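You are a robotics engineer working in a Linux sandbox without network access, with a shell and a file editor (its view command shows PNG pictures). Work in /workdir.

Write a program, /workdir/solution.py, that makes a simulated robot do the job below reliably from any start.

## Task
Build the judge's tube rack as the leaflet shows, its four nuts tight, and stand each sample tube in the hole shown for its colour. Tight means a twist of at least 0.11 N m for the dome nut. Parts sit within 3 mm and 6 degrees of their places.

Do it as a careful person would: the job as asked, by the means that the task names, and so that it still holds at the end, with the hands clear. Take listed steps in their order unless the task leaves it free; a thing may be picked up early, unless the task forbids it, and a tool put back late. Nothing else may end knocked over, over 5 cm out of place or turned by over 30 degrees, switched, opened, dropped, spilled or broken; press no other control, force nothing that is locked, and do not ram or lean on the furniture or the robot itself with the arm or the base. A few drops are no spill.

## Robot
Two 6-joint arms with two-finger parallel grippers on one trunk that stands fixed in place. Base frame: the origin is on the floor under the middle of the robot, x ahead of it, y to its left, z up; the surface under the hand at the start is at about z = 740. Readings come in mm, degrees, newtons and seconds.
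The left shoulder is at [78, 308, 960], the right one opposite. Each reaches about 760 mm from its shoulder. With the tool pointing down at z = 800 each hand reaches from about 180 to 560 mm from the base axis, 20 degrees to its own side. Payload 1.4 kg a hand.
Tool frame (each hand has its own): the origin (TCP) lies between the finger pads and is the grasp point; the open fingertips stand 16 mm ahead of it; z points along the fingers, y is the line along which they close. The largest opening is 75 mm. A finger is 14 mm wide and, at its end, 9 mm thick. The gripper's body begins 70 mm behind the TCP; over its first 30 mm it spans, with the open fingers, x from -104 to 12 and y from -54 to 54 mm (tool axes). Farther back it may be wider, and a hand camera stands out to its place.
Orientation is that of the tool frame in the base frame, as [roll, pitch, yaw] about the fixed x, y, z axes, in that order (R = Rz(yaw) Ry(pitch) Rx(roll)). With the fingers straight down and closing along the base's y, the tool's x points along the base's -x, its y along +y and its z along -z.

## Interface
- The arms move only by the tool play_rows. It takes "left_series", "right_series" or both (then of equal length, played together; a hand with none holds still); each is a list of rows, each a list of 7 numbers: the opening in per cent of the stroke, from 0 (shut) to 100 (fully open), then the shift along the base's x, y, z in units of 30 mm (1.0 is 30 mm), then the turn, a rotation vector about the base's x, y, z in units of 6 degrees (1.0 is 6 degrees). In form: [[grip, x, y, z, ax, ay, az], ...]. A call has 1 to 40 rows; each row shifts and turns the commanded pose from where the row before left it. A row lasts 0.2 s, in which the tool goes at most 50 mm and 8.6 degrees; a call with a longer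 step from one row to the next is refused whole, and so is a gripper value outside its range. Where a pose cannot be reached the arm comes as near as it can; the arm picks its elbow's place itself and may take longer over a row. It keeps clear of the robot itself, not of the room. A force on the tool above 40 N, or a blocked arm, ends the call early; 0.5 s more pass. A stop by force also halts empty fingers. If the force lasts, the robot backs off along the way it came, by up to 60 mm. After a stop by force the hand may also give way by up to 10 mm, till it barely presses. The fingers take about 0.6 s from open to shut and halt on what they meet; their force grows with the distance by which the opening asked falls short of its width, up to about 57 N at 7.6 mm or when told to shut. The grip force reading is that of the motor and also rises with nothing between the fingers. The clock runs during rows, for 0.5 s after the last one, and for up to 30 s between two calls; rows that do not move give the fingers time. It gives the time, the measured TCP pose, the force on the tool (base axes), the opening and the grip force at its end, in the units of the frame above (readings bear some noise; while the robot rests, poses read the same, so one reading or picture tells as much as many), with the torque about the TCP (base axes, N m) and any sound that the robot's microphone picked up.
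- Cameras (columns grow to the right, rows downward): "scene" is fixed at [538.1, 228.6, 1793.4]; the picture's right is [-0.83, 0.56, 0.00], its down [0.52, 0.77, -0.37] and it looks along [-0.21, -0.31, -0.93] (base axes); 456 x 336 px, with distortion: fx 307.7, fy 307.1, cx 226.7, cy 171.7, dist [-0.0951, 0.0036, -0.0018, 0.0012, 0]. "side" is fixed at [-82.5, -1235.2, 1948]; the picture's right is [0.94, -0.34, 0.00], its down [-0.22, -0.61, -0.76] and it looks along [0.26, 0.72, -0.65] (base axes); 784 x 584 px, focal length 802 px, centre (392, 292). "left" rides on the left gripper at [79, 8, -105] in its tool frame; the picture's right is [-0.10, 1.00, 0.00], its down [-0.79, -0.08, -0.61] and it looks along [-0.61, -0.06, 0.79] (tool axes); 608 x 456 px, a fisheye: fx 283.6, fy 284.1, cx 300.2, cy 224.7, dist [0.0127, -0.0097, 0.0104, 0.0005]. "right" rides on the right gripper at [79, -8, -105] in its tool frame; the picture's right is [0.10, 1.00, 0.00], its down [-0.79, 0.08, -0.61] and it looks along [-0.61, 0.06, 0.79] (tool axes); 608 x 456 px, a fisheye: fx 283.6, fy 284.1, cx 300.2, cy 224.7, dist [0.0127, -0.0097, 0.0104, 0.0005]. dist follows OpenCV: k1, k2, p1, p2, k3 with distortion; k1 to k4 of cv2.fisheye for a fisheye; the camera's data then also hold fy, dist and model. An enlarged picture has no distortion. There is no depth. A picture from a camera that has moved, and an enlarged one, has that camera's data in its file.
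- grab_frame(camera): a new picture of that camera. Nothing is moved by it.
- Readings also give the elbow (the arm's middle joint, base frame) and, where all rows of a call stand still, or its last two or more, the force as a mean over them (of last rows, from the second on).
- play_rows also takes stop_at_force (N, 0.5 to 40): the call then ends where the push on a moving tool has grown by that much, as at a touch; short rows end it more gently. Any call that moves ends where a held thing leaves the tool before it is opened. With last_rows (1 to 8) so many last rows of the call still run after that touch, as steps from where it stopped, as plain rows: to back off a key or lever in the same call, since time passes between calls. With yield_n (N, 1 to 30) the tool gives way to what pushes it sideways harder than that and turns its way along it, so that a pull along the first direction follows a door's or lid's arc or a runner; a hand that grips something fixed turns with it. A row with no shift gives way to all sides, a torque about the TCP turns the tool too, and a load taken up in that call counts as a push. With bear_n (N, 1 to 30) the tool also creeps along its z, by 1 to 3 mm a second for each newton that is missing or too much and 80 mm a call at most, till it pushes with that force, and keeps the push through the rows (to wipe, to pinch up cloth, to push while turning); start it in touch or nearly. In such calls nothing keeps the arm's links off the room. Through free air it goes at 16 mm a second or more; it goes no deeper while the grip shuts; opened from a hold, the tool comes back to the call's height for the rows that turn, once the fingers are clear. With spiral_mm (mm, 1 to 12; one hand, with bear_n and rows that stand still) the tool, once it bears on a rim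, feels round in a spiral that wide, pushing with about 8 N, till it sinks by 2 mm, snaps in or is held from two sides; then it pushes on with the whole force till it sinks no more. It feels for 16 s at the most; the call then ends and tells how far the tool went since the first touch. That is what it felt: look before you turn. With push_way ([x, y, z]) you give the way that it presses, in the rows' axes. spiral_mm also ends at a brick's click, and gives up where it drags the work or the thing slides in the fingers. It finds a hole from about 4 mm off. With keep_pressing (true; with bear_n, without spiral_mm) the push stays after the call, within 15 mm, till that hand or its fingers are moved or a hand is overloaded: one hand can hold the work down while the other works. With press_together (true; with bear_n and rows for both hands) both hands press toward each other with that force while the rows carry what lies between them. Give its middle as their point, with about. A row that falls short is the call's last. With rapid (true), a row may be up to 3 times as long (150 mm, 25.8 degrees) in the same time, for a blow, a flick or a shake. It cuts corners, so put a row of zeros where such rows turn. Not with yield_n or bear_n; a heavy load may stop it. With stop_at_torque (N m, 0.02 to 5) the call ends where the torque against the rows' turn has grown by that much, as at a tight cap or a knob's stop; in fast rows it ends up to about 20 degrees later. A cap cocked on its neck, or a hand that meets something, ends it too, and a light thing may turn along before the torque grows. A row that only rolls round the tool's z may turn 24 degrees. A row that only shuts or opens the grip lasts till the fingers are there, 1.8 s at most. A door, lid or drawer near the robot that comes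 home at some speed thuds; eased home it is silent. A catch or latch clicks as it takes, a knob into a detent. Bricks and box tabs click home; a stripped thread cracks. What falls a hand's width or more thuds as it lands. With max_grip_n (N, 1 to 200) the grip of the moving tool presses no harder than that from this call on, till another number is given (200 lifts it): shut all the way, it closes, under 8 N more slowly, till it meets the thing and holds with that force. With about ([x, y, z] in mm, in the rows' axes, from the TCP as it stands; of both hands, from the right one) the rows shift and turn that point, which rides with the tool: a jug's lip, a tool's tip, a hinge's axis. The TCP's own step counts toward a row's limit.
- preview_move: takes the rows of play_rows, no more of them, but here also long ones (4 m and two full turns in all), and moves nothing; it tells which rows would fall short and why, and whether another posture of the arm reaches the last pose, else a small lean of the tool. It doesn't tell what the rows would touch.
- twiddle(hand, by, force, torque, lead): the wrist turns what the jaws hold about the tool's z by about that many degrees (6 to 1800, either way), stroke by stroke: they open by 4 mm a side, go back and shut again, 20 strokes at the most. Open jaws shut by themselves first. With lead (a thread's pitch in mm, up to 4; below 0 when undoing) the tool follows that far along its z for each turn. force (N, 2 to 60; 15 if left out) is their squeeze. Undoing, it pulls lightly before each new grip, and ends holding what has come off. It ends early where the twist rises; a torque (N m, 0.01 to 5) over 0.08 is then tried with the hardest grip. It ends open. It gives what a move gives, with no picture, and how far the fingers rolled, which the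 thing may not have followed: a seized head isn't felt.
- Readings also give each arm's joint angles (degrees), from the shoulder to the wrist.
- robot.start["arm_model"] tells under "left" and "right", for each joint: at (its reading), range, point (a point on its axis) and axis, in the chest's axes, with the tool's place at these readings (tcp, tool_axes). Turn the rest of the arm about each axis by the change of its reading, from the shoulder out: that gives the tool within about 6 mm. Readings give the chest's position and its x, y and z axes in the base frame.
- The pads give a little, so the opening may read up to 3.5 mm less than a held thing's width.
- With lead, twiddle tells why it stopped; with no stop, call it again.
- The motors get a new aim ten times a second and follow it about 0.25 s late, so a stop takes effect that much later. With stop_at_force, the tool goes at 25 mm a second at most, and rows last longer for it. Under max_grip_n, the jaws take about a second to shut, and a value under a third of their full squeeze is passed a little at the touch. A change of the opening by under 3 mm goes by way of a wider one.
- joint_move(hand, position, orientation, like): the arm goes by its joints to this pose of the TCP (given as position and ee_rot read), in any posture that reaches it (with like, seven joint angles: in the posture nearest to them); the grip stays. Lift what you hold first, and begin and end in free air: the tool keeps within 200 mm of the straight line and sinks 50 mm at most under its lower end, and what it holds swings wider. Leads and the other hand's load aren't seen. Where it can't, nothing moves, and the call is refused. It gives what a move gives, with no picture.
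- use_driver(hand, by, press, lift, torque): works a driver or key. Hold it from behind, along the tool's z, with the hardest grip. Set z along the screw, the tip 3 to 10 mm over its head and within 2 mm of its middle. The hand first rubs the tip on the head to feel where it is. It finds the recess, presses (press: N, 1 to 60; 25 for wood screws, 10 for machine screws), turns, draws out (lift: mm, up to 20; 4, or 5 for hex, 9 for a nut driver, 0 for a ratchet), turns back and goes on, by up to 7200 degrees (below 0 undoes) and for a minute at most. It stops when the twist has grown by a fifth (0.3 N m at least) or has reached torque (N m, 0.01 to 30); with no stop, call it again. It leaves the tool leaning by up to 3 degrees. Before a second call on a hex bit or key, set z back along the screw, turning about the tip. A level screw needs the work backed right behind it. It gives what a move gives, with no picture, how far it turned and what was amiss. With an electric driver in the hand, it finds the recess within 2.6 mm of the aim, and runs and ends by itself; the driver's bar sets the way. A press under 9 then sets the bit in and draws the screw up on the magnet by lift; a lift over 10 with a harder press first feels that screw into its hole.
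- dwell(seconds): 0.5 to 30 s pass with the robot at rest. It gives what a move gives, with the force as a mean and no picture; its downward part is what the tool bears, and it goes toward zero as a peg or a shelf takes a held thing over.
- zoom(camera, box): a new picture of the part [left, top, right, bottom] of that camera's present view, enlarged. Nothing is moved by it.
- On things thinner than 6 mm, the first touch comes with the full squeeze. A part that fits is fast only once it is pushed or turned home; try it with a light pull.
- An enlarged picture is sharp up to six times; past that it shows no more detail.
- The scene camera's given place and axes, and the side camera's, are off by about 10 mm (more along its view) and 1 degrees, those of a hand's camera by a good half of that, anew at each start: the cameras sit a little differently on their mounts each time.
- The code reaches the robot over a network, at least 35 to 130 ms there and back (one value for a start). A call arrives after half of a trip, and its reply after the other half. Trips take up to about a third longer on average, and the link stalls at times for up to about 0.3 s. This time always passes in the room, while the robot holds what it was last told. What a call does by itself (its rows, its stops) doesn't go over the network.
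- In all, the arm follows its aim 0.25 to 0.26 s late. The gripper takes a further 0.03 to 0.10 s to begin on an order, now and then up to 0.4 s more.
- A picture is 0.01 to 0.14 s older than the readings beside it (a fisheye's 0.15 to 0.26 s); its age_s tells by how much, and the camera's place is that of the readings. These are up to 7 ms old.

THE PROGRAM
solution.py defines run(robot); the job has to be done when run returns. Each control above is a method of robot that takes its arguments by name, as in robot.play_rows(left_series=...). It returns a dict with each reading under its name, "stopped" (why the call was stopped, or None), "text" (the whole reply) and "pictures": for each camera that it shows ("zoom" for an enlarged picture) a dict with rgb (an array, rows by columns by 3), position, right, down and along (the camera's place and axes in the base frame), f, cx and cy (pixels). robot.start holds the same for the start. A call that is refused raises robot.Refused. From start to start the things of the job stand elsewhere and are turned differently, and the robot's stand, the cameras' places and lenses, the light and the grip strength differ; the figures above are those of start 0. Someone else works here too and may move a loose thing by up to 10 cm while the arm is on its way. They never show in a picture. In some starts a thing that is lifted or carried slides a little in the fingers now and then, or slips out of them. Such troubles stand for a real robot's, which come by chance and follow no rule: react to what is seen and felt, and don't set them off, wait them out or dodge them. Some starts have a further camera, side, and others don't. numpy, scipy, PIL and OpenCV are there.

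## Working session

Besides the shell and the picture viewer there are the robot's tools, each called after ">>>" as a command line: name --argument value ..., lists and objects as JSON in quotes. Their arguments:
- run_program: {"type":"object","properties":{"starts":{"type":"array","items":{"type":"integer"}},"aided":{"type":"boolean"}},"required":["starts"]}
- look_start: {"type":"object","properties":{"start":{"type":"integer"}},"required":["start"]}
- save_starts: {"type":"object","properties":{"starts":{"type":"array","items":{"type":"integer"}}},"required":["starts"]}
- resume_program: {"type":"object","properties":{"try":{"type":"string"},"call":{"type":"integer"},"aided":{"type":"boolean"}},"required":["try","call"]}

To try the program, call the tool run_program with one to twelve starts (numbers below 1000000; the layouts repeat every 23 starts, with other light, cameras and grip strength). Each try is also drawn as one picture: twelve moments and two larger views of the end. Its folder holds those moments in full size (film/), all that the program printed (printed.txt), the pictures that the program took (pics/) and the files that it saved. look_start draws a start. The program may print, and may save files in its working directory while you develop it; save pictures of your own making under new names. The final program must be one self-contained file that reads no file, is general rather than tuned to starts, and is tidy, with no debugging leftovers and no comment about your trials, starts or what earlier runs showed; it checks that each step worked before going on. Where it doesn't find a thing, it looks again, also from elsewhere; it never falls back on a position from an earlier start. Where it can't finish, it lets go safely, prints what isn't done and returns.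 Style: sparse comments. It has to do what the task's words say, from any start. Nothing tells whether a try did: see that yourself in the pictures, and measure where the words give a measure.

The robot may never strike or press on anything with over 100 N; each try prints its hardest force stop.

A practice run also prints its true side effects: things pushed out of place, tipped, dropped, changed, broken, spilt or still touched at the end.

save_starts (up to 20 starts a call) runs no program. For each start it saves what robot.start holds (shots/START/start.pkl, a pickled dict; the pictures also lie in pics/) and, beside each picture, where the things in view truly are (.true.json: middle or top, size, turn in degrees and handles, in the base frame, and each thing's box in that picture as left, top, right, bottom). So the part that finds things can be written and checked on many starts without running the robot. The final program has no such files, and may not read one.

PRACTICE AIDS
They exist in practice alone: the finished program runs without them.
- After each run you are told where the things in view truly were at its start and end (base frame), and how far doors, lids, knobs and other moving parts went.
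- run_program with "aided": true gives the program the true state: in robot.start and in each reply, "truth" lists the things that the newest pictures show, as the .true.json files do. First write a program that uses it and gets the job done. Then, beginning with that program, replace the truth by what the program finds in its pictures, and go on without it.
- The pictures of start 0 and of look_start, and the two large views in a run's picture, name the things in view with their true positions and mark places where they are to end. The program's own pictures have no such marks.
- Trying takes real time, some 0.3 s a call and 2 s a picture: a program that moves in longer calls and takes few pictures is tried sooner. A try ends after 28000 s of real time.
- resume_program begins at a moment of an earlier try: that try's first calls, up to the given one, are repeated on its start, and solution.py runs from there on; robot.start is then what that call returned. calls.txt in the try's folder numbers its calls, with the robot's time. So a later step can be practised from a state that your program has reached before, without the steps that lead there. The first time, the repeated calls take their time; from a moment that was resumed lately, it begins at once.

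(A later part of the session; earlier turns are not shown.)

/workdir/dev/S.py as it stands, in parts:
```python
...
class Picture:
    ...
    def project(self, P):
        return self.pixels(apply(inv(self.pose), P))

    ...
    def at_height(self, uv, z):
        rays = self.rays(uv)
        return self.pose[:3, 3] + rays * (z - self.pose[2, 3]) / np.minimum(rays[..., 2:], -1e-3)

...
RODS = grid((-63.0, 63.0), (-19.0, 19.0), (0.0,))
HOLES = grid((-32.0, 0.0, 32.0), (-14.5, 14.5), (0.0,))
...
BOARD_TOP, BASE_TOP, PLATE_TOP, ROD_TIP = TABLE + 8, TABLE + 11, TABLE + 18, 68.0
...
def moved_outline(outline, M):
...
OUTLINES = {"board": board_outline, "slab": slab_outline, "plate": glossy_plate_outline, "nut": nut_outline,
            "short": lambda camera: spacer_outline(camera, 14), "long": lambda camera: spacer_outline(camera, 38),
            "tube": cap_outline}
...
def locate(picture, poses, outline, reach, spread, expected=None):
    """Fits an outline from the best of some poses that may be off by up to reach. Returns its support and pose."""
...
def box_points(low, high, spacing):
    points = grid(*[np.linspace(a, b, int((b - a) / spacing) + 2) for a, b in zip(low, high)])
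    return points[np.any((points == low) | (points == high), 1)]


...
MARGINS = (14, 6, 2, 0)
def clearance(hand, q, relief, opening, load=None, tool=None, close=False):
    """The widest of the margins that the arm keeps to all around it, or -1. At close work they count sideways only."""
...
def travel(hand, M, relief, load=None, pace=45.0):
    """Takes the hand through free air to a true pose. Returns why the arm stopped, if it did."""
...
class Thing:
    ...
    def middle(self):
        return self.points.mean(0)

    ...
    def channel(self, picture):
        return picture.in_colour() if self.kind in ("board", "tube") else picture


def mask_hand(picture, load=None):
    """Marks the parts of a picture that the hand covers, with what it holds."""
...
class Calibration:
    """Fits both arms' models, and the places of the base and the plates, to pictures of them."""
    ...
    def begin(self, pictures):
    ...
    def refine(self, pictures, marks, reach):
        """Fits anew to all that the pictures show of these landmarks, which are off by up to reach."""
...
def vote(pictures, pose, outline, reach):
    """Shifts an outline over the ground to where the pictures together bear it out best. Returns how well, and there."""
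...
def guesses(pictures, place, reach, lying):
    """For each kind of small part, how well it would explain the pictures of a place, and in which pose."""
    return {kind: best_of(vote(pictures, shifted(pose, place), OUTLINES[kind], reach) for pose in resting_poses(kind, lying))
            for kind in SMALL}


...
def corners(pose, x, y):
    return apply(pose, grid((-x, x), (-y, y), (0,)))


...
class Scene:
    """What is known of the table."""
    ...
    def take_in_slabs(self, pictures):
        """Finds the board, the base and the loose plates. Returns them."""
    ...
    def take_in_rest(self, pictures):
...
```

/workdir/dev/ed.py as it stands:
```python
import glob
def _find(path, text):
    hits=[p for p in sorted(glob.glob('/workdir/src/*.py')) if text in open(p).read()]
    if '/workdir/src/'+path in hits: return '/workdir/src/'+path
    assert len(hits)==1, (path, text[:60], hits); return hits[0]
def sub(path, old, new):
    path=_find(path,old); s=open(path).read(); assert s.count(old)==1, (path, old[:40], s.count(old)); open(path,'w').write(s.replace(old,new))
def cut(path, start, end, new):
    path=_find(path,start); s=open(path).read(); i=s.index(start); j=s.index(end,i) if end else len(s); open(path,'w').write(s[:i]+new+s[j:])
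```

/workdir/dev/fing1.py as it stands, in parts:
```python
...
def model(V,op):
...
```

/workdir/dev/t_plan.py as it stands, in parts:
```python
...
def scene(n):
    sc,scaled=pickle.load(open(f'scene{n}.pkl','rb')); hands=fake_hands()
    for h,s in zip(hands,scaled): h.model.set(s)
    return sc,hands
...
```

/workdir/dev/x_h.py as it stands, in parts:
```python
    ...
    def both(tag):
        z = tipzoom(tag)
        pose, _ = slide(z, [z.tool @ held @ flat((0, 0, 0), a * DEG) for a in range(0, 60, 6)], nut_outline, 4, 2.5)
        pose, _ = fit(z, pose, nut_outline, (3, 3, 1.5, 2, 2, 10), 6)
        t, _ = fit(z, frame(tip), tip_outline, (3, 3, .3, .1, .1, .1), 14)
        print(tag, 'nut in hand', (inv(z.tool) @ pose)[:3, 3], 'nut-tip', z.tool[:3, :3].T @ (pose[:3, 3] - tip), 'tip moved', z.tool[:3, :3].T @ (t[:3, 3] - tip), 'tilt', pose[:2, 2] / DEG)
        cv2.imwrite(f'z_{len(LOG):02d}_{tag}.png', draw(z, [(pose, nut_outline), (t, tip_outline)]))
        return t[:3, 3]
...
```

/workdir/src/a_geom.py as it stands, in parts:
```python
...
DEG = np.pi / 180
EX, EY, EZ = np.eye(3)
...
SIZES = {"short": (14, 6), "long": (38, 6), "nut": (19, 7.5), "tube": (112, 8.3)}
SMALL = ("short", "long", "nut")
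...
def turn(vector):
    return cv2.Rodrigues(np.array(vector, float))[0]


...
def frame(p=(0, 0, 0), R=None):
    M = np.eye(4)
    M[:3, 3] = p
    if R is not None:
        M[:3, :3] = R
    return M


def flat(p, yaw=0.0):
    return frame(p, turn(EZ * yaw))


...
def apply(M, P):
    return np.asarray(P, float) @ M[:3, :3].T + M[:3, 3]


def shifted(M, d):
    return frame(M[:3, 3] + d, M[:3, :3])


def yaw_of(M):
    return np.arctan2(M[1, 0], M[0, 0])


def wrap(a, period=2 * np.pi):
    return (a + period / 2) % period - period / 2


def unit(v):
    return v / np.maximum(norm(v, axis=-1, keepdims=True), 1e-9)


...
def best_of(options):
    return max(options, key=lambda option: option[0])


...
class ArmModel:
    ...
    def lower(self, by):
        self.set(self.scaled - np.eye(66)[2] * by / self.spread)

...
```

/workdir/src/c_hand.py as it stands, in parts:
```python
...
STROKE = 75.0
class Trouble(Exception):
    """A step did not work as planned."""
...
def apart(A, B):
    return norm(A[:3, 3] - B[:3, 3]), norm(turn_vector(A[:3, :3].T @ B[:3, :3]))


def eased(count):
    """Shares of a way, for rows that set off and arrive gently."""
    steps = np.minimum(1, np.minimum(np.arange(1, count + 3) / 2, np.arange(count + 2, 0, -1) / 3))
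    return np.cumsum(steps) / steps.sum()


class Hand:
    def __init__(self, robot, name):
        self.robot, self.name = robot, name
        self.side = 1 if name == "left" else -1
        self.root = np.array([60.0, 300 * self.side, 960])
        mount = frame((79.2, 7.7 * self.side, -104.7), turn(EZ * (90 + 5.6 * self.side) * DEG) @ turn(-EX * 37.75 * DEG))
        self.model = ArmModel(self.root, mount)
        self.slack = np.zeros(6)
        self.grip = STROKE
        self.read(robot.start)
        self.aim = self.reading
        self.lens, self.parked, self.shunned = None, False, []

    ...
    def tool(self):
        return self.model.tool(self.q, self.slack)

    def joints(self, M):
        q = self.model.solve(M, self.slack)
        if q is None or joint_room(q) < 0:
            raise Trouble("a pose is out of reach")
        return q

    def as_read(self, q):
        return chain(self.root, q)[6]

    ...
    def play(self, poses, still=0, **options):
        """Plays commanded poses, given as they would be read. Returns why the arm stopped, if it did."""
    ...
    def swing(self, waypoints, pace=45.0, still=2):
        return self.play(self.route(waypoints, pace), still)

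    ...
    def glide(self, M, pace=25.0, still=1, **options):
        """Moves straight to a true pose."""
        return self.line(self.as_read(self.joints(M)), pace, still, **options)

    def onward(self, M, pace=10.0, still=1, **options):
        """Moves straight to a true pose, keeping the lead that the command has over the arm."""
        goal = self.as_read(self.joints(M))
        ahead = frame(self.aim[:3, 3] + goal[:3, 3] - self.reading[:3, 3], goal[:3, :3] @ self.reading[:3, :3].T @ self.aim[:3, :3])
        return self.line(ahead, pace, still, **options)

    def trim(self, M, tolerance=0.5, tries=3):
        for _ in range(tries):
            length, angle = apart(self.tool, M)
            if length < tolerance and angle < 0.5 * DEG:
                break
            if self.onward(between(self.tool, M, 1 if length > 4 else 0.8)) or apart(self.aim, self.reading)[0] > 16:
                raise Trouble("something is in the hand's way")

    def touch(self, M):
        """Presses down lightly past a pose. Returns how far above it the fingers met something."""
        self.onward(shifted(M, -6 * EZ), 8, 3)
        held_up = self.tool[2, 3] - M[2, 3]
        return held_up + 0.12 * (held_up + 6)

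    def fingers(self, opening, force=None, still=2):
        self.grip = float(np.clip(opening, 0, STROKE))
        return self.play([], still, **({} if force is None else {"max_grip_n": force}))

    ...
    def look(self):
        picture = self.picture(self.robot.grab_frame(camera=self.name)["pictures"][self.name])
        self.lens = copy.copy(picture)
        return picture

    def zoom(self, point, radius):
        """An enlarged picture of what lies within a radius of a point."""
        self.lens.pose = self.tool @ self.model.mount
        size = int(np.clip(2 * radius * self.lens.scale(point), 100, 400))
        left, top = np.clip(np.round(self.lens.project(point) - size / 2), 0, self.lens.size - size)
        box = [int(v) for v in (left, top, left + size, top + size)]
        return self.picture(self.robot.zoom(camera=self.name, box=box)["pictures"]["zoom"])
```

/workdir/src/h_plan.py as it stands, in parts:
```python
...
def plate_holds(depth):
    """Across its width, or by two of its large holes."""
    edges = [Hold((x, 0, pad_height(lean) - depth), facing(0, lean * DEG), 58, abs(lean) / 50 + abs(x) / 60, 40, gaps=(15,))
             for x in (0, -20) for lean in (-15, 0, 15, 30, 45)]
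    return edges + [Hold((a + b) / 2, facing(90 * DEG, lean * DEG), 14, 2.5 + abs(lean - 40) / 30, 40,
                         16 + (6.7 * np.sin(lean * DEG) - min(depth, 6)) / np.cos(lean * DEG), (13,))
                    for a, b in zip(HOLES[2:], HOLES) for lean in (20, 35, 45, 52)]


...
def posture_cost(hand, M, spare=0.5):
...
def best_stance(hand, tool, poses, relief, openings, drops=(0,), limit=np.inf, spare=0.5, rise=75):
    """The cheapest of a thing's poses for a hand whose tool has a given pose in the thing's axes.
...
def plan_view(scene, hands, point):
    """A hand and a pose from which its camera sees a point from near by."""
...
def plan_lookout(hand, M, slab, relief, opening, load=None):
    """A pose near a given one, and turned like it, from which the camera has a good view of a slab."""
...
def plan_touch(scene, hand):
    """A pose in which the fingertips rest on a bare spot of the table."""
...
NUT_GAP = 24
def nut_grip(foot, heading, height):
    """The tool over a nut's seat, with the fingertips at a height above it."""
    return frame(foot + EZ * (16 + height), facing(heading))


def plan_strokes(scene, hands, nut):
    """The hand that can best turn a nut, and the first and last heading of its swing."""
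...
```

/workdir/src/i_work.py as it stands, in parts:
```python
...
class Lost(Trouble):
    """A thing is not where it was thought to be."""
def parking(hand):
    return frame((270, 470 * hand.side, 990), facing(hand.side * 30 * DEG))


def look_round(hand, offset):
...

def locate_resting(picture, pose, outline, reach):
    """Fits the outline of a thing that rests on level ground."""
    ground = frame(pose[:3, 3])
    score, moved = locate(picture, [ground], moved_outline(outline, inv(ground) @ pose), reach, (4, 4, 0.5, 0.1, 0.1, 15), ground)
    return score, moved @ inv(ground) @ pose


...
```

```bash
cd /workdir; cat > /tmp/e4.py <<'EOF'
from ed import *
sub('h_plan.py', 'zip(HOLES[2:], HOLES)', 'zip(HOLES[2::2], HOLES[::2])')
cut('i_work.py', 'def locate_resting(', None, '''def locate_resting(picture, pose, outline, reach, play=1.0):
    """Fits the outline of a thing that rests on level ground, whose height is known within some play."""
    ground = frame(pose[:3, 3])
    score, moved = locate(picture, [ground], moved_outline(outline, inv(ground) @ pose), reach, (4, 4, play, 0.1, 0.1, 15), ground)
    return score, moved @ inv(ground) @ pose


def examine_part(picture, part, scene):
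    """Tells from a close look what a small part is and how it rests."""
    grounds = {scene.ground(point) for point in corners(frame(part.middle), 9, 9)}
    found = []
    for lying in (part.lying, not part.lying):
        for z in grounds:
            place = picture.at_height(picture.project(np.r_[part.middle[:2], scene.ground(part.middle)]), z)
            for kind, (_, pose) in guesses([picture], place, 8.75, lying).items():
                score, pose = locate_resting(picture, pose, OUTLINES[kind], 1)
                found.append((score + 0.06 * (kind != "short") - 0.05 * lying, kind, pose))
        score, kind, pose = best_of(found)
        if score > 0.72:
            break
    if score < 0.55:
        raise Lost("a small part is not where it was")
    part.kind, part.pose = kind, pose


def examine_tube(picture, tube):
    score, pose = locate_resting(tube.channel(picture), tube.pose, tube.outline, 8, 1.5)
    if score < 0.35:
        raise Lost("a tube is not where it was")
    tube.pose = pose


def examine_slab(picture, slab):
    """Measures anew where the rack or a loose plate is. A faint match counts only close to where it was."""
    resting = flat((*slab.place[:2], BASE_TOP if slab.kind == "base" else slab.place[2]), yaw_of(slab.pose))
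    deeper = unit(slab.place - picture.pose[:3, 3])

    def search(reach, poses):
        return locate(picture, poses, slab.outline, reach, (3 * reach, 3 * reach, 3, 0.7, 0.7, reach), resting)

    found = [search(4, [shifted(resting, deeper * depth)]) for depth in (0, -4, 4, -9, 9)]
    if best_of(found)[0] < 0.68:
        found += [search(20, [shifted(resting @ flat((0, 0, 0), (a + b) * DEG), deeper * depth) for b in (-4, 0, 4)])
                  for a in (0, -12, 12) for depth in (0, -12, 12)]
    found = [(score, pose) for score, pose in found
             if score > 0.55 or score > 0.35 and np.all(np.less(apart(pose, resting), (6, 2.5 * DEG)))]
    if not found:
        raise Lost(f"the {slab.kind} is not where it was")
    slab.pose = best_of(found)[1]


def examine_again(picture, thing, eye):
    """Settles the place of a thing that was just seen from elsewhere, which left its distance in doubt."""
    axes = frame(thing.middle, Rotation.align_vectors([unit(thing.middle - eye)], [EZ])[0].as_matrix())
    outline = moved_outline(thing.outline, inv(axes) @ thing.pose)
    score, moved = locate(thing.channel(picture), [axes], outline, 3, (1.2, 1.2, 3, 0.3, 0.3, 0.3), axes)
    if score > 0.55 and apart(moved, axes)[0] < 6:
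        thing.pose = moved @ inv(axes) @ thing.pose


def examine_held(picture, thing, held):
    """Measures how a thing sits in the fingers, where it may have slid. Returns its pose in the tool's axes, or None."""
    view, deeper = thing.channel(picture), unit(held[:3, 3] - picture.hand.model.mount[:3, 3])
    spread = (2, 2, 1.5, 2, 2, 1.5) if thing.kind == "plate" else (1.5, 1.5, 1.5, 1.2, 1.2, 8)
    score, pose = best_of(locate(view, [picture.tool @ shifted(held, deeper * depth)], thing.outline, 2, spread)
                          for depth in (0, -2, 2))
    if score < 0.65 and thing.kind != "tube":
        slid = [frame(EZ * 11, turn(EY * a * DEG)) @ frame(-EZ * 11) @ shifted(held, deeper * depth)
                for a in (0, -6, 6, -14, 14) for depth in (-5, 0, 5)]
        other, elsewhere = best_of(locate(view, [picture.tool @ trial], thing.outline, 8, spread) for trial in slid)
        if other > max(score + 0.08, 0.58):
            score, pose = other, elsewhere
    return inv(picture.tool) @ pose if score > 0.5 else None


def examine_tip(picture, tip):
    """By how much a rod's tip is off from where the rack's outline puts it."""
    score, fitted = locate(picture, [frame(tip)], tip_outline, 2.5, (1.5, 1.5, 1.5, 0.1, 0.1, 0.1), frame(tip))
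    return (fitted[:3, 3] - tip) * (score > 0.5)


def examine_seat(hand, rack, part):
    """Whether a part is seen in its place on the rack, and the pose in which it is seen."""
    pose = rack.pose @ part.pose
    if part.kind == "plate":
        score, fitted = locate(mask_hand(hand.look()), [pose], part.outline, 2, (2, 2, 4, 3, 3, 1), pose)
        return score > 0.48 and abs(apply(inv(pose) @ fitted, RODS)[:, 2]).max() < 8, fitted
    picture = mask_hand(hand.zoom(apply(pose, EZ * (105 if part.kind == "tube" else SIZES[part.kind][0] / 2)), 30))
    if part.kind == "nut":
        trials = [pose @ flat(EZ * z, a * DEG) for a in range(0, 60, 10) for z in (0.5, 2.5, 4.5)]
        score, fitted = locate(picture, trials, part.outline, 1.5, (1, 1, 1.5, 2, 2, 10))
        return score > 0.5, fitted
    score, fitted = locate(part.channel(picture), [pose], part.outline, 5 if part.kind == "tube" else 2, (2, 2, 1, 1, 1, 1), pose)
    if part.kind != "tube":
        rival, beside = vote([picture], flat(pose[:3, 3]), part.outline, 15)
        if norm(beside[:3, 3] - pose[:3, 3]) > 6.5 and locate_resting(picture, beside, part.outline, 1)[0] > score + 0.08:
            return False, beside
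    return score > 0.45, fitted


# ---------------------------------------------------------------- picking and placing

def clear_above(hand, M, relief, opening, load=None, least=0):
    """The lowest pose above a given one that has room all round, or else the highest in reach."""
    found = M
    for height in range(10, 260, 10):
        cost, q = posture_cost(hand, shifted(M, EZ * height))
        if cost == np.inf:
            break
        found = shifted(M, EZ * height)
        if height >= least and clearance(hand, q, relief, opening, load, found) == MARGINS[0]:
            break
    return found


def short_of(hand, M):
    return hand.tool[2, 3] - M[2, 3]


PECKS = [[(0, 0), (1.5, 0), (-1.5, 0), (0, 3)], [(0, 0), (0, 1.5), (0, -1.5), (3, 0), (-3, 0)], [(0, 0), (2, 2), (-2, -2), (0, 0)]]


class Spanner:
    """A hand that stands over a nut of the rack to turn it, between a first and a last heading."""
    SIXTH, HEIGHT = 60 * DEG, 4

    def __init__(self, hand, rack, nut, first, last):
        self.hand, self.rack, self.nut, self.first, self.last = hand, rack, nut, first, last
        self.heading, self.lead, self.floor = first, np.zeros(3), None

    def pose(self, heading, height=HEIGHT):
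        foot = apply(self.rack.pose, self.nut.place)
        return nut_grip(foot if self.floor is None else np.r_[foot[:2], self.floor], heading, height)

    def settle(self):
        """Lowers the open fingers round the nut, and feels for the plate with them. Returns how far off it is."""
        hand = self.hand
        hand.glide(self.pose(self.heading, 25))
        hand.trim(self.pose(self.heading, 25), 1.0, 2)
        off = hand.touch(self.pose(self.heading, 0))
        self.floor = apply(self.rack.pose, self.nut.place)[2] + np.clip(off, -3, 5)
        hand.glide(self.pose(self.heading), 10)
        return off

    def arc(self, opening, end, pace, push=0, **options):
        """Sets the fingers and swings to a heading, with the command pushed down beyond the nut."""
        hand = self.hand
        hand.grip = opening
        shares = eased(int(abs(end - self.heading) / (pace * DEG)) + 1)
        poses = [shifted(hand.as_read(hand.joints(self.pose(a))), self.lead - push * EZ)
                 for a in self.heading + (end - self.heading) * shares]
        stopped = hand.play([hand.aim] + poses, 1, rapid=pace > 8, **options)
        self.heading = end + wrap(yaw_of(hand.tool) - np.pi - end - 1.5) + 1.5 if stopped else end
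        self.lead *= not stopped
        return stopped

    def shift(self, heading):
        """Takes a new grip on the flats that are next to a heading, inside the swing."""
        sixths = (heading - self.heading) / self.SIXTH
        return self.arc(NUT_GAP, self.heading + self.SIXTH * np.trunc(sixths + 0.02 * np.sign(sixths)), 18)

    def stroke(self):
        """Turns the nut on with a light grip. Returns why the arm stopped, if it did."""
        start, miss = self.heading, self.hand.tool[:3, 3] - self.pose(self.heading)[:3, 3]
        push = 2 if 1.5 < self.nut.turns < 7.5 else 3.5
        stopped = self.arc(0, self.last, 8, push, max_grip_n=20, stop_at_torque=0.1)
        self.nut.turns += (start - self.heading) / (2 * np.pi)
        self.lead = np.clip(self.lead - miss / 2 * (not stopped), -6, 6)
        return stopped

    def twist(self, count):
        twists = [self.hand.twist]
        while len(twists) < count:
            self.hand.play([], 1)
            twists.append(self.hand.twist)
        return np.mean(twists)

    def tighten(self, idle):
        """Turns the nut with the hardest grip, leaning on the rack so that it stays. Returns whether the nut got tight."""
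        tight, first = False, self.heading
        self.hand.fingers(0, 200, 3)
        while not tight and self.heading - 4 * DEG > max(self.last, first - 45 * DEG):
            if self.arc(0, self.heading - 4 * DEG, 6, 7):
                raise Trouble("the arm was stopped")
            tight = self.twist(1) - idle > 0.17 and self.twist(4) - idle > 0.2
        self.arc(0, self.heading + 1.5 * DEG, 6)
        return tight


class Worker:
    def __init__(self, robot):
        self.hands = [Hand(robot, name) for name in ("left", "right")]
        self.scene, self.calibration = Scene(), Calibration(self.hands)
        self.surveys = 0
        self.hand = self.thing = self.held = self.gripped = self.taken = None

    @property
    def load(self):
        """Points on the held thing in the tool's axes. The heavy base is given room to sag."""
        if self.thing is None:
            return None
        return apply(self.held, box_points((-82, -50, -35), (82, 37, 0), 12) if self.thing.kind == "base" else self.thing.body)

    def carry(self, stopped=None):
        """Checks that a move ran to its end, and that what the hand held is still in it."""
        if self.thing and stopped:
            self.hand.play([], 4)
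        if self.thing and self.hand.opening < self.gripped / 3:
            kind, self.thing = self.thing.kind, None
            raise Lost(f"a {kind} slipped out of the fingers")
        if stopped:
            raise Trouble("the arm was stopped")

    def above(self, hand, M, least=0):
        return clear_above(hand, M, self.scene.relief(self.thing), max(hand.grip, hand.opening), self.load, least)

    def rise(self, hand, least=0):
        self.carry(hand.glide(self.above(hand, hand.tool, least)))

    def go(self, hand, M):
        stopped = travel(hand, M, self.scene.relief(self.thing), self.load)
        self.carry(stopped or apart(hand.tool, M)[0] > (40 if self.thing is self.scene.rack else 18))

    def park(self, hand):
        if not hand.parked:
            self.rise(hand)
            self.go(hand, parking(hand))
            hand.parked = True

    def use(self, hand):
        for other in self.hands:
            if other is not hand:
                self.park(other)
        self.hand, hand.parked = hand, False

    def survey(self):
        """Looks over the table with both hands' cameras, from a little elsewhere each time."""
        for hand in self.hands:
            if self.scene.rack:
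                self.park(hand)
            hand.grip, hand.parked = STROKE, True
            hand.swing([hand.joints(parking(hand))])
        offset = turn(EZ * 2.4 * self.surveys) @ np.array([22, 0, 12]) * (self.surveys > 0)
        pictures = [picture for hand in self.hands for picture in look_round(hand, offset)]
        self.surveys += 1
        self.take_in(pictures)

    def take_in(self, pictures):
        if self.scene.rack:
            self.scene.take_in_slabs([mask_hand(picture) for picture in pictures])
        else:
            self.calibration.begin(pictures)
            self.calibration.refine(pictures, self.scene.take_in_slabs(pictures), 10)
        if self.scene.rack:
            self.scene.take_in_rest(pictures)

    def feel_table(self, hand):
        """Touches the table with the fingertips, which tells the hand's height better than pictures do."""
        hand.grounded, M = True, plan_touch(self.scene, hand)
        if M is not None:
            self.use(hand)
            hand.grip = 20
            self.go(hand, self.above(hand, M, 30))
            self.carry(hand.glide(shifted(M, EZ * 12)))
            hand.trim(shifted(M, EZ * 12), 1.0, 2)
            off = hand.touch(M)
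            self.rise(hand, 30)
            hand.model.lower(off * (-4.5 < off < 7))

    def view(self, point):
        hand, M = plan_view(self.scene, self.hands, point)
        self.use(hand)
        hand.grip = 50
        self.go(hand, M)
        hand.play([], 1)
        return hand

    def look_out(self, hand, slab, M):
        """Takes the hand to where it has a good view of a slab, near a given pose."""
        relief, opening = self.scene.relief(self.thing), max(hand.grip, hand.opening)
        self.go(hand, plan_lookout(hand, M, slab, relief, opening, self.load))
        self.carry(hand.play([], 1))

    def picture_of(self, hand, thing):
        if thing.kind not in SIZES:
            return mask_hand(hand.look(), self.load)
        return mask_hand(hand.zoom(apply(thing.pose, EZ * 105), 30) if thing.kind == "tube" else hand.zoom(thing.middle, 38))

    def examine(self, hand, thing):
        """Measures where a thing is. Returns the place from which it was seen."""
        picture = self.picture_of(hand, thing)
        try:
            if thing.kind in SMALL:
                examine_part(picture, thing, self.scene)
            else:
                (examine_tube if thing.kind == "tube" else examine_slab)(picture, thing)
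        except Lost:
            self.scene.dismiss(thing)
            raise
        thing.examined = True
        return picture.pose[:3, 3]

    def reach_for(self, plan):
        """Brings the open fingers round a thing. Returns its pose, or None if a closer look calls for another plan."""
        thing, hand, hold = plan.thing, plan.hand, plan.hold
        self.use(hand)
        hand.grip, before = plan.pick.opening, copy.copy(thing)
        over = self.above(hand, plan.pick.pose @ hold.tool, 60)
        if thing.kind == "plate":
            self.look_out(hand, thing, over)
        else:
            self.go(hand, over)
            hand.play([], 1)
        eye = self.examine(hand, thing)
        if (thing.kind, thing.lying) != (before.kind, before.lying) or norm(thing.middle - before.middle) > 12:
            return None
        near = [pose for pose in hold.poses(thing) if apart(pose, plan.pick.pose)[1] < 32 * DEG]
        pose = best_stance(hand, hold.tool, near, self.scene.relief(thing), [hand.grip]).pose
        if pose is None:
            thing.mishaps += 1
            return None
        spin, over = inv(thing.pose) @ pose, shifted(pose @ hold.tool, over[:3, 3] - (plan.pick.pose @ hold.tool)[:3, 3])
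        if apart(hand.tool, over)[0] > 20:
            self.go(hand, over)
        self.carry(hand.glide(over, still=0))
        self.carry(hand.glide(shifted(pose @ hold.tool, EZ * 22), still=3))
        examine_again(self.picture_of(hand, thing), thing, eye)
        grasp = thing.pose @ spin @ hold.tool
        hand.trim(shifted(grasp, EZ * 22), 1.0)
        self.carry(hand.onward(grasp, still=2))
        hand.trim(grasp, 1.0, 1)
        if short_of(hand, grasp) > 3.8:
            thing.mishaps += 1
            raise Trouble("the fingers met something on their way down")
        if abs(grasp[2, 1]) > 0.1:
            hand.onward(shifted(grasp, -2 * EZ))
        return thing.pose @ spin

    def pick(self, plan):
        """Picks a thing up. Returns False if a closer look calls for another plan."""
        thing, hand, hold = plan.thing, plan.hand, plan.hold
        pose = self.reach_for(plan)
        if pose is None:
            return False
        for _ in range(3):
            self.held = inv(hand.tool) @ pose
            if not hand.fingers(0, hold.force):
                break
            hand.glide(shifted(hand.tool, EZ))
        if not max(-3.8, -hold.width / 2) < hand.opening - hold.width < 3 + 2 * hold.rough:
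            hand.fingers(plan.pick.opening)
            thing.mishaps += 1
            raise Trouble(f"the fingers missed the {thing.kind}")
        if thing.kind in SIZES:
            self.held[1, 3] = inv(hold.tool)[1, 3]
        self.thing, self.gripped, self.taken = thing, hand.opening, plan
        plan.pick.pose = pose
        self.scene.loose = [other for other in self.scene.loose if other is not thing]
        self.rise(hand, 20)
        return True

    def let_go(self, opening):
        self.hand.fingers(opening)
        thing, self.thing = self.thing, None
        return thing

    def measure_held(self, picture):
        held = examine_held(picture, self.thing, self.held)
        if held is not None:
            self.held = held
        elif self.thing.kind != "tube" and self.thing.mishaps == 0:
            self.thing.mishaps += 1
            raise Trouble(f"the {self.thing.kind} does not sit well in the fingers")

    def hover(self, goal, spin, height):
        """Brings the held thing over the rack, measuring both. Returns the pose that it is to have on its seat."""
        hand, rack, kind = self.hand, self.scene.rack, goal.kind

        def aim():
            return shifted(goal.pose @ spin @ inv(self.held), EZ * height)

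        if kind == "plate":
            self.look_out(hand, rack, self.above(hand, aim()))
            eye = self.examine(hand, rack)
        if apart(hand.tool, aim())[0] > 25:
            self.go(hand, self.above(hand, aim()))
        for _ in range(3):
            self.carry(hand.glide(aim(), still=2))
            hand.trim(aim(), 1.5, 1)
            self.carry(hand.play([], 1))
            picture, off = mask_hand(hand.look()), np.zeros(3)
            if kind == "plate":
                examine_again(mask_hand(copy.copy(picture), self.load), rack, eye)
            else:
                examine_slab(mask_hand(picture, self.load), rack)
                along, radius = (105, 25) if kind == "tube" else (SIZES[kind][0] / 2 - 8, SIZES[kind][0] / 2 + 18)
                picture = mask_hand(hand.zoom(apply(hand.tool @ self.held, EZ * along), radius))
            self.measure_held(picture)
            if kind in SMALL:
                off = examine_tip(mask_hand(picture, self.load), apply(rack.pose, np.r_[goal.local[:2, 3], ROD_TIP]))
            if np.all(np.less(apart(hand.tool, shifted(aim(), off)), (6, 4 * DEG))):
                break
        return shifted(goal.pose @ spin, off)

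    def seek(self, goal, spin):
        """Pecks about the held thing's way in till it enters. Returns the pose that it is to have on its seat."""
        hand, kind = self.hand, goal.kind
        depth, entered, blocked = (6, -2.5, -np.inf) if kind == "nut" else (9, -5.5, -np.inf)
        for offsets in PECKS:
            centre = self.hover(goal, spin, goal.entry + 14)
            for offset in offsets:
                pose = centre @ frame(np.r_[offset, 0] * (3 if kind == "tube" else 1))
                mouth = shifted(pose @ inv(self.held), EZ * goal.entry)
                hand.trim(shifted(mouth, EZ * 3.5), 0.7)
                self.carry(hand.onward(shifted(mouth, -EZ * depth), 5, 3))
                height, aside = short_of(hand, mouth), norm((hand.tool - mouth)[:2, 3])
                blocked = max(blocked, height)
                if kind == "tube" and height < entered:
                    return centre
                if aside < 4.5 and (height < entered or kind == "nut" and height < blocked - 2):
                    return pose
                self.carry(hand.glide(shifted(mouth, EZ * 4), 10))
        raise Trouble(f"the {kind} does not go in")

    def thread_on(self, goal, end):
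        """Lowers the held thing over a rod or into a hole of the rack, and lets go."""
        hand, rack = self.hand, self.scene.rack
        part = Thing(goal.kind, goal.local)
        try:
            pose = self.seek(goal, inv(goal.pose) @ end.pose)
            seated = shifted(pose @ inv(self.held), EZ * (end.drop + 1))
            for dx, dy in ((0, 0), (1.5, 1.5), (-1.5, -1.5))[:3 * (goal.kind != "nut")]:
                stopped = hand.onward(shifted(seated, (dx, dy, 0)), 10, 2)
                self.carry()
                if not stopped and short_of(hand, seated) < 6:
                    break
                hand.glide(shifted(seated, EZ * (short_of(hand, seated) + 4)), 10)
            self.let_go(end.opening)
        finally:
            if self.thing is None:
                rack.parts.append(part)
        self.rise(hand, 30)
        if part.kind == "plate":
            self.look_out(hand, rack, hand.tool)
        hand.play([], 1)
        part.examined = examine_seat(hand, rack, part)[0]

    def set_down(self, pose, drop, opening):
        """Sets the held thing down in a pose."""
        hand = self.hand
        end = shifted(pose @ inv(self.held), EZ * (drop - 0.5))
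        self.go(hand, self.above(hand, end, 15))
        self.carry(hand.glide(shifted(end, EZ * 12), 15, 2))
        if self.thing.kind == "base":
            self.carry(hand.glide(end, 10, 2))
        else:
            hand.trim(shifted(end, EZ * 12), 1.5, 1)
            hand.onward(end, 6, 2)
        thing = self.let_go(opening)
        thing.pose = pose
        if thing.kind != "base":
            self.scene.loose.append(thing)
        self.rise(hand, 50)
        if thing.kind == "plate":
            self.look_out(hand, thing, hand.tool)
        hand.play([], 1)
        self.examine(hand, thing)

    def confirm(self, part):
        """Looks at a part of the rack from elsewhere, and strikes it off if it is not there."""
        rack = self.scene.rack
        hand = self.view(apply(rack.pose, part.place + EZ * (SIZES[part.kind][0] if part.kind in SIZES else 0)))
        picture, bare = mask_hand(hand.look()), copy.copy(rack)
        bare.parts = [other for other in rack.parts if other is not part]
        try:
            examine_slab(picture, rack)
        except Lost:
            examine_slab(picture, bare)
            rack.pose = bare.pose
        part.examined = examine_seat(hand, rack, part)[0]
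        if not part.examined:
            rack.parts = bare.parts
            raise Lost(f"a {part.kind} is not in its place")

    def screw_down(self, nut):
        """Turns a nut stroke by stroke till it seats, and tightens it."""
        rack = self.scene.rack
        hand, first, last = plan_strokes(self.scene, self.hands, nut)
        if hand is None:
            raise Trouble("no hand can turn a nut")
        spanner = Spanner(hand, rack, nut, first, last)
        self.use(hand)
        hand.grip = NUT_GAP
        self.go(hand, self.above(hand, spanner.pose(first), 30))
        hand.play([], 1)
        self.examine(hand, rack)
        nut.examined, pose = examine_seat(hand, rack, nut)
        spanner.heading = first - (first - yaw_of(pose)) % spanner.SIXTH
        if spanner.settle() > 7.5:
            raise Trouble("the fingers met a nut on their way down")
        idle, stops, most = [0.03], 0, nut.turns + 9
        for count in range(1, 61):
            stops = stops + 1 if spanner.stroke() else 0
            if not 12 < hand.opening < 18:
                nut.examined = False
                raise Trouble("the fingers missed the nut")
            idle += [hand.twist] * (not stops)
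            self.carry(spanner.shift(first))
            if stops or count % 5 == 0:
                self.examine(hand, rack)
            if stops and (nut.turns > 4.5 or stops > 2):
                nut.tight = spanner.tighten(np.median(idle))
                self.carry(spanner.shift(spanner.heading if nut.tight else first))
            if nut.tight or nut.turns > most:
                break
        if not nut.tight:
            raise Trouble("a nut does not seat")
        self.rise(hand, 30)
        hand.play([], 1)
        self.examine(hand, rack)
        nut.examined = examine_seat(hand, rack, nut)[0]
''')
sub('c_hand.py', '''        self.lens, self.parked, self.shunned = None, False, []''', '''        self.lens, self.shunned = None, []
        self.parked = self.grounded = False''')
EOF
PYTHONPATH=dev python3 /tmp/e4.py
```

```text
(no output)
```

```bash
cd /workdir; grep -h SURVEY runs/032_start*/log.txt | sed 's/\[.[a-z]*.,[^]]*\]//; s/([0-9-]*,[0-9-]*)//g; s/(array(//' | cut -c1-220
```

```text
   94 SURVEY [0] True [322., -91., 751.]), 55)  p100 p100 t75 t67 t64 t60 t56 t46 l90 s88 l86 l86 s86 s80 s80 n78 n78 n77 l76 s70 | s44 n42
  451 SURVEY [49] True [322., -91., 751.]), 55)  p100 p100 t76 t67 t58 t57 t56 t40 l91 l91 l85 s80 s79 n77 n74 l73 | n58
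  607 SURVEY [81] True [323., -91., 751.]), 55)  p100 p100 t80 t71 t66 t59 t48 t45 l92 l86 l83 n78 n78 n77 n76 l76 | n56 s46
 1087 SURVEY [149] True [ 702., -124.,  751.]), 95)  t76 t67 t57 t53 t49 t41 n78 n76 n74 n67 | n54 n52 s41
   96 SURVEY [0] True [358.,  -0., 751.]), -147)  p100 p100 t73 t71 t64 t64 t54 t46 l93 l89 l89 s87 s84 s82 s81 n80 n78 n78 l77 n77 | n48 s45 n38 n16 n15
   97 SURVEY [0] True [ 688., -217.,  751.]), 99)  p100 p100 t84 t80 t74 t66 t61 t52 l97 l96 l93 s92 s91 n86 s84 n82 n81 n78 s77 n64 | l60 n53 n42 n30 s26 n18
  311 SURVEY [35] True [370., 110., 753.]), 104)  p100 p100 t87 t79 t79 t71 t70 t52 l99 l94 s91 l89 s87 n82 n81 n81 s81 n80 l58 | n50 s49 n43 n35 n28 s27
  589 SURVEY [76] True [372., 110., 751.]), 105)  p100 p100 t86 t80 t79 t70 t67 t51 l103 l88 l86 n80 n80 n79 n77 n66 | l62 l55 n54 n52 n49 n35
  706 SURVEY [103] True [370., 110., 751.]), 105)  p100 p100 t85 t81 t81 t74 t73 t48 l91 l87 n86 l85 n83 n78 n75 l64 | s38 s32 s31 s30 n24
  834 SURVEY [130] True [372., 111., 751.]), 105)  p100 p100 t84 t79 t76 t68 t63 t53 l97 l92 l87 n83 n81 n80 n77 l61 | n51 n48 n47 s42 n32 n27
   98 SURVEY [0] True [ 444., -154.,  751.]), 95)  p100 p100 t78 t78 t72 t72 t67 t47 l97 s95 l93 l90 n88 l88 n87 s85 s85 n82 s81 n70 | n60 n58 s51 n49 n48 n43
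 1096 SURVEY [91] True [ 447., -153.,  751.]), 95)  t85 t73 t69 t62 t51 t49 n89 n85 n67 | s50 n47 n40 n34 s33 s30
   97 SURVEY [0] True [ 398., -127.,  751.]), -5)  p100 p100 t79 t78 t74 t65 t51 t50 l94 l91 l91 s90 s85 s83 n81 n80 n80 s80 l79 n72 | s29 n26 n26 s24 s22 n19
   95 SURVEY [0] True [ 639., -165.,  751.]), -90)  p100 p100 t81 t75 t73 t70 t60 t50 l93 l91 s90 s89 l88 s85 n83 s82 n80 n78 l74 n72 | n39 n34
  278 SURVEY [31] True [ 344., -342.,  751.]), -55)  p100 p100 t82 t75 t74 t74 t71 t50 l94 l91 l86 s86 s82 n82 s81 n79 n76 n76 l74 n70 | n41 n36
  877 SURVEY [103] False [ 345., -344.,  751.]), -55)  p100 t80 t77 t75 t71 t70 t41 l90 l88 l83 n82 n78 n76 n71 l71 | n48 n46 n37 n34
 1050 SURVEY [140] False [ 340., -329.,  751.]), -55)  p100 t82 t75 t67 t67 t62 t51 l90 l88 l86 n78 n77 l76 n75 n70 | n59 n59 n54 n53 n52 n48
 1176 SURVEY [168] False [ 345., -344.,  751.]), -55)  t84 t75 t73 t66 t57 t53 l92 l88 n87 l85 n78 n77 n74 l73 | n56 n53 n52 n51 n49 n43
   99 SURVEY [0] True [406., -41., 751.]), -179)  p100 p100 t82 t79 t78 t73 t49 t44 l99 s92 l89 l89 n87 l86 s85 s84 s84 n83 n79 n79 | n25
  439 SURVEY [52] True [375., -20., 751.]), 117)  p100 p100 t83 t79 t78 t70 t42 t38 l92 l91 l90 n85 n83 l81 n81 n78 s55 | n36 n26
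  552 SURVEY [80] False [374., -21., 751.]), 117)  p100 p100 t82 t79 t78 t76 t46 t37 l93 l91 l91 n85 l82 n79 n78 n76 | 
  713 SURVEY [114] True [374., -21., 751.]), 117)  p100 p100 t83 t81 t77 t74 t60 t39 l89 l89 l89 l85 n84 n81 n80 n74 s38 | n29 n29
  839 SURVEY [141] True [374., -21., 751.]), 117)  p100 p100 t82 t79 t77 t74 t47 t34 l92 l89 l86 l85 n84 n82 n80 n77 s53 | s50
   96 SURVEY [0] True [ 498., -108.,  751.]), -75)  p100 p100 t78 t67 t64 t37 t35 t31 l94 l94 l87 s86 n80 s79 s78 s78 s77 n77 n76 l70 | s43 s42 n38 n34
  468 SURVEY [50] True [ 445., -172.,  751.]), -79)  p100 p100 t79 t66 t60 t42 t33 t32 l91 l89 l83 n79 s78 n75 s72 n72 l69 | s56 s43 s40 n38 n34
  852 SURVEY [105] True [ 447., -173.,  749.]), -79)  p100 t79 t68 t65 t48 t35 t28 l79 n78 n76 s76 n71 n52 | n47 s44 n37 n37 s21 n14
 1104 SURVEY [149] True [ 446., -176.,  751.]), -80)  p100 t77 t62 t60 t37 t30 t24 n79 n78 s77 n75 s45 | n26
 1258 SURVEY [180] True [ 446., -173.,  751.]), -80)  p100 t80 t68 t67 t46 t43 t31 n80 n77 n77 s75 s42 | s42 n38 n23
   92 SURVEY [0] True [ 407., -118.,  751.]), 29)  p100 p100 t68 t67 t66 t61 t36 t29 l91 l85 l84 s83 n81 s80 n80 n80 s80 n78 l76 n71 | n52 s46 n41 n37 n31 s30
  582 SURVEY [57] True [ 378., -106.,  751.]), 25)  p100 p100 t75 t62 t61 t51 t46 t31 l88 l87 l84 n82 n80 n78 n78 l76 | l64 n51 n50 s41 s22 n22
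  892 SURVEY [106] True [ 379., -106.,  754.]), 27)  p100 t75 t67 t66 t61 t32 t30 n81 n80 n79 n76 n62 | n52 s45 n29 n29
 1067 SURVEY [140] True [ 379., -107.,  754.]), 27)  p100 t71 t64 t64 t58 t39 t39 n82 n80 n79 n79 l69 | n66
 1192 SURVEY [168] True [ 380., -107.,  751.]), 25)  p100 t81 t73 t62 t60 t47 t39 n80 n79 n78 n77 n61 | l56 s48 s35
   98 SURVEY [0] True [ 467., -436.,  751.]), 28)  p100 p100 t81 t71 t69 t67 t65 t44 l95 l92 l91 s88 s85 s84 s83 l83 n82 n80 n78 n78 | n62 n50 n41 s33 s30 s30
  441 SURVEY [47] True [387., -36., 751.]), 99)  p100 p100 t82 t80 t73 t70 t65 t60 l96 l92 l87 l86 n80 n79 n78 n78 | s45 s39 n36 s35 n32 n30
  609 SURVEY [79] False [386., -36., 751.]), 95)  p100 t82 t79 t70 t70 t69 t67 l95 l94 l87 l83 n80 n80 n79 n78 | n51 n39 s32 s32 s30 s30
  737 SURVEY [106] True [386., -37., 751.]), 95)  p100 p100 t79 t79 t72 t68 t64 t63 l95 l94 l87 l86 n81 n80 n79 n77 | n57 n33 n31 s30 n27 n26
  865 SURVEY [133] False [386., -37., 751.]), 100)  p100 t80 t79 t77 t70 t68 t66 l95 l90 l87 l85 n82 n79 n79 n78 | n63 l52 n41 n38 s35 s34
   96 SURVEY [0] True [361., -62., 751.]), -106)  p100 p100 t82 t78 t61 t61 t58 t47 l97 l96 s91 s90 l86 n84 n83 n83 s82 n81 s73 n65 | n54 s48 s42 s35 n35 s31
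  309 SURVEY [37] True [361., -62., 751.]), -106)  p100 p100 t69 t66 t64 t57 t49 t42 l99 l93 s90 s87 n86 l85 n84 n80 n79 n60 | s48 n47 n47 s45 n34 s26
  711 SURVEY [96] True [359., -62., 751.]), -103)  p100 t81 t76 t71 t63 t57 t49 n86 n86 n83 n81 n62 n56 | s51 n40 s30 s29 n26 n26
  967 SURVEY [141] True [358., -62., 751.]), -105)  p100 t85 t67 t64 t54 t49 t48 n87 n84 n83 n82 n50 | n49 n45 n35 n31 n30 s29
 1122 SURVEY [174] True [358., -62., 751.]), -105)  p100 t85 t78 t68 t64 t59 t44 n86 n84 n84 n77 n49 | s48 l46 n46 n40 s36 s27
   94 SURVEY [0] True [ 613., -154.,  751.]), -164)  p100 p100 t77 t71 t59 t47 t39 t20 l94 s91 l90 l90 s85 l85 s85 n84 s81 n81 n80 n77 | l41 n28
  452 SURVEY [50] True [322.,  13., 752.]), -83)  p100 p100 t78 t64 t61 t51 t34 t20 l91 l91 l90 l84 n81 n80 n80 n80 n51 | n28 n23
  630 SURVEY [89] True [320.,  14., 752.]), -83)  p100 p100 t78 t73 t56 t49 t31 t17 l88 l87 l87 l83 n81 n79 n77 n76 n39 | 
  784 SURVEY [124] True [321.,  13., 752.]), -83)  p100 p100 t80 t59 t58 t43 t37 t34 l91 l91 l88 l84 n81 n79 n78 n76 n43 | n20
  951 SURVEY [159] False [320.,  13., 752.]), -83)  p100 p100 t79 t75 t59 t53 t37 l90 l89 l86 n83 l83 n81 n80 n78 n24 | 
```

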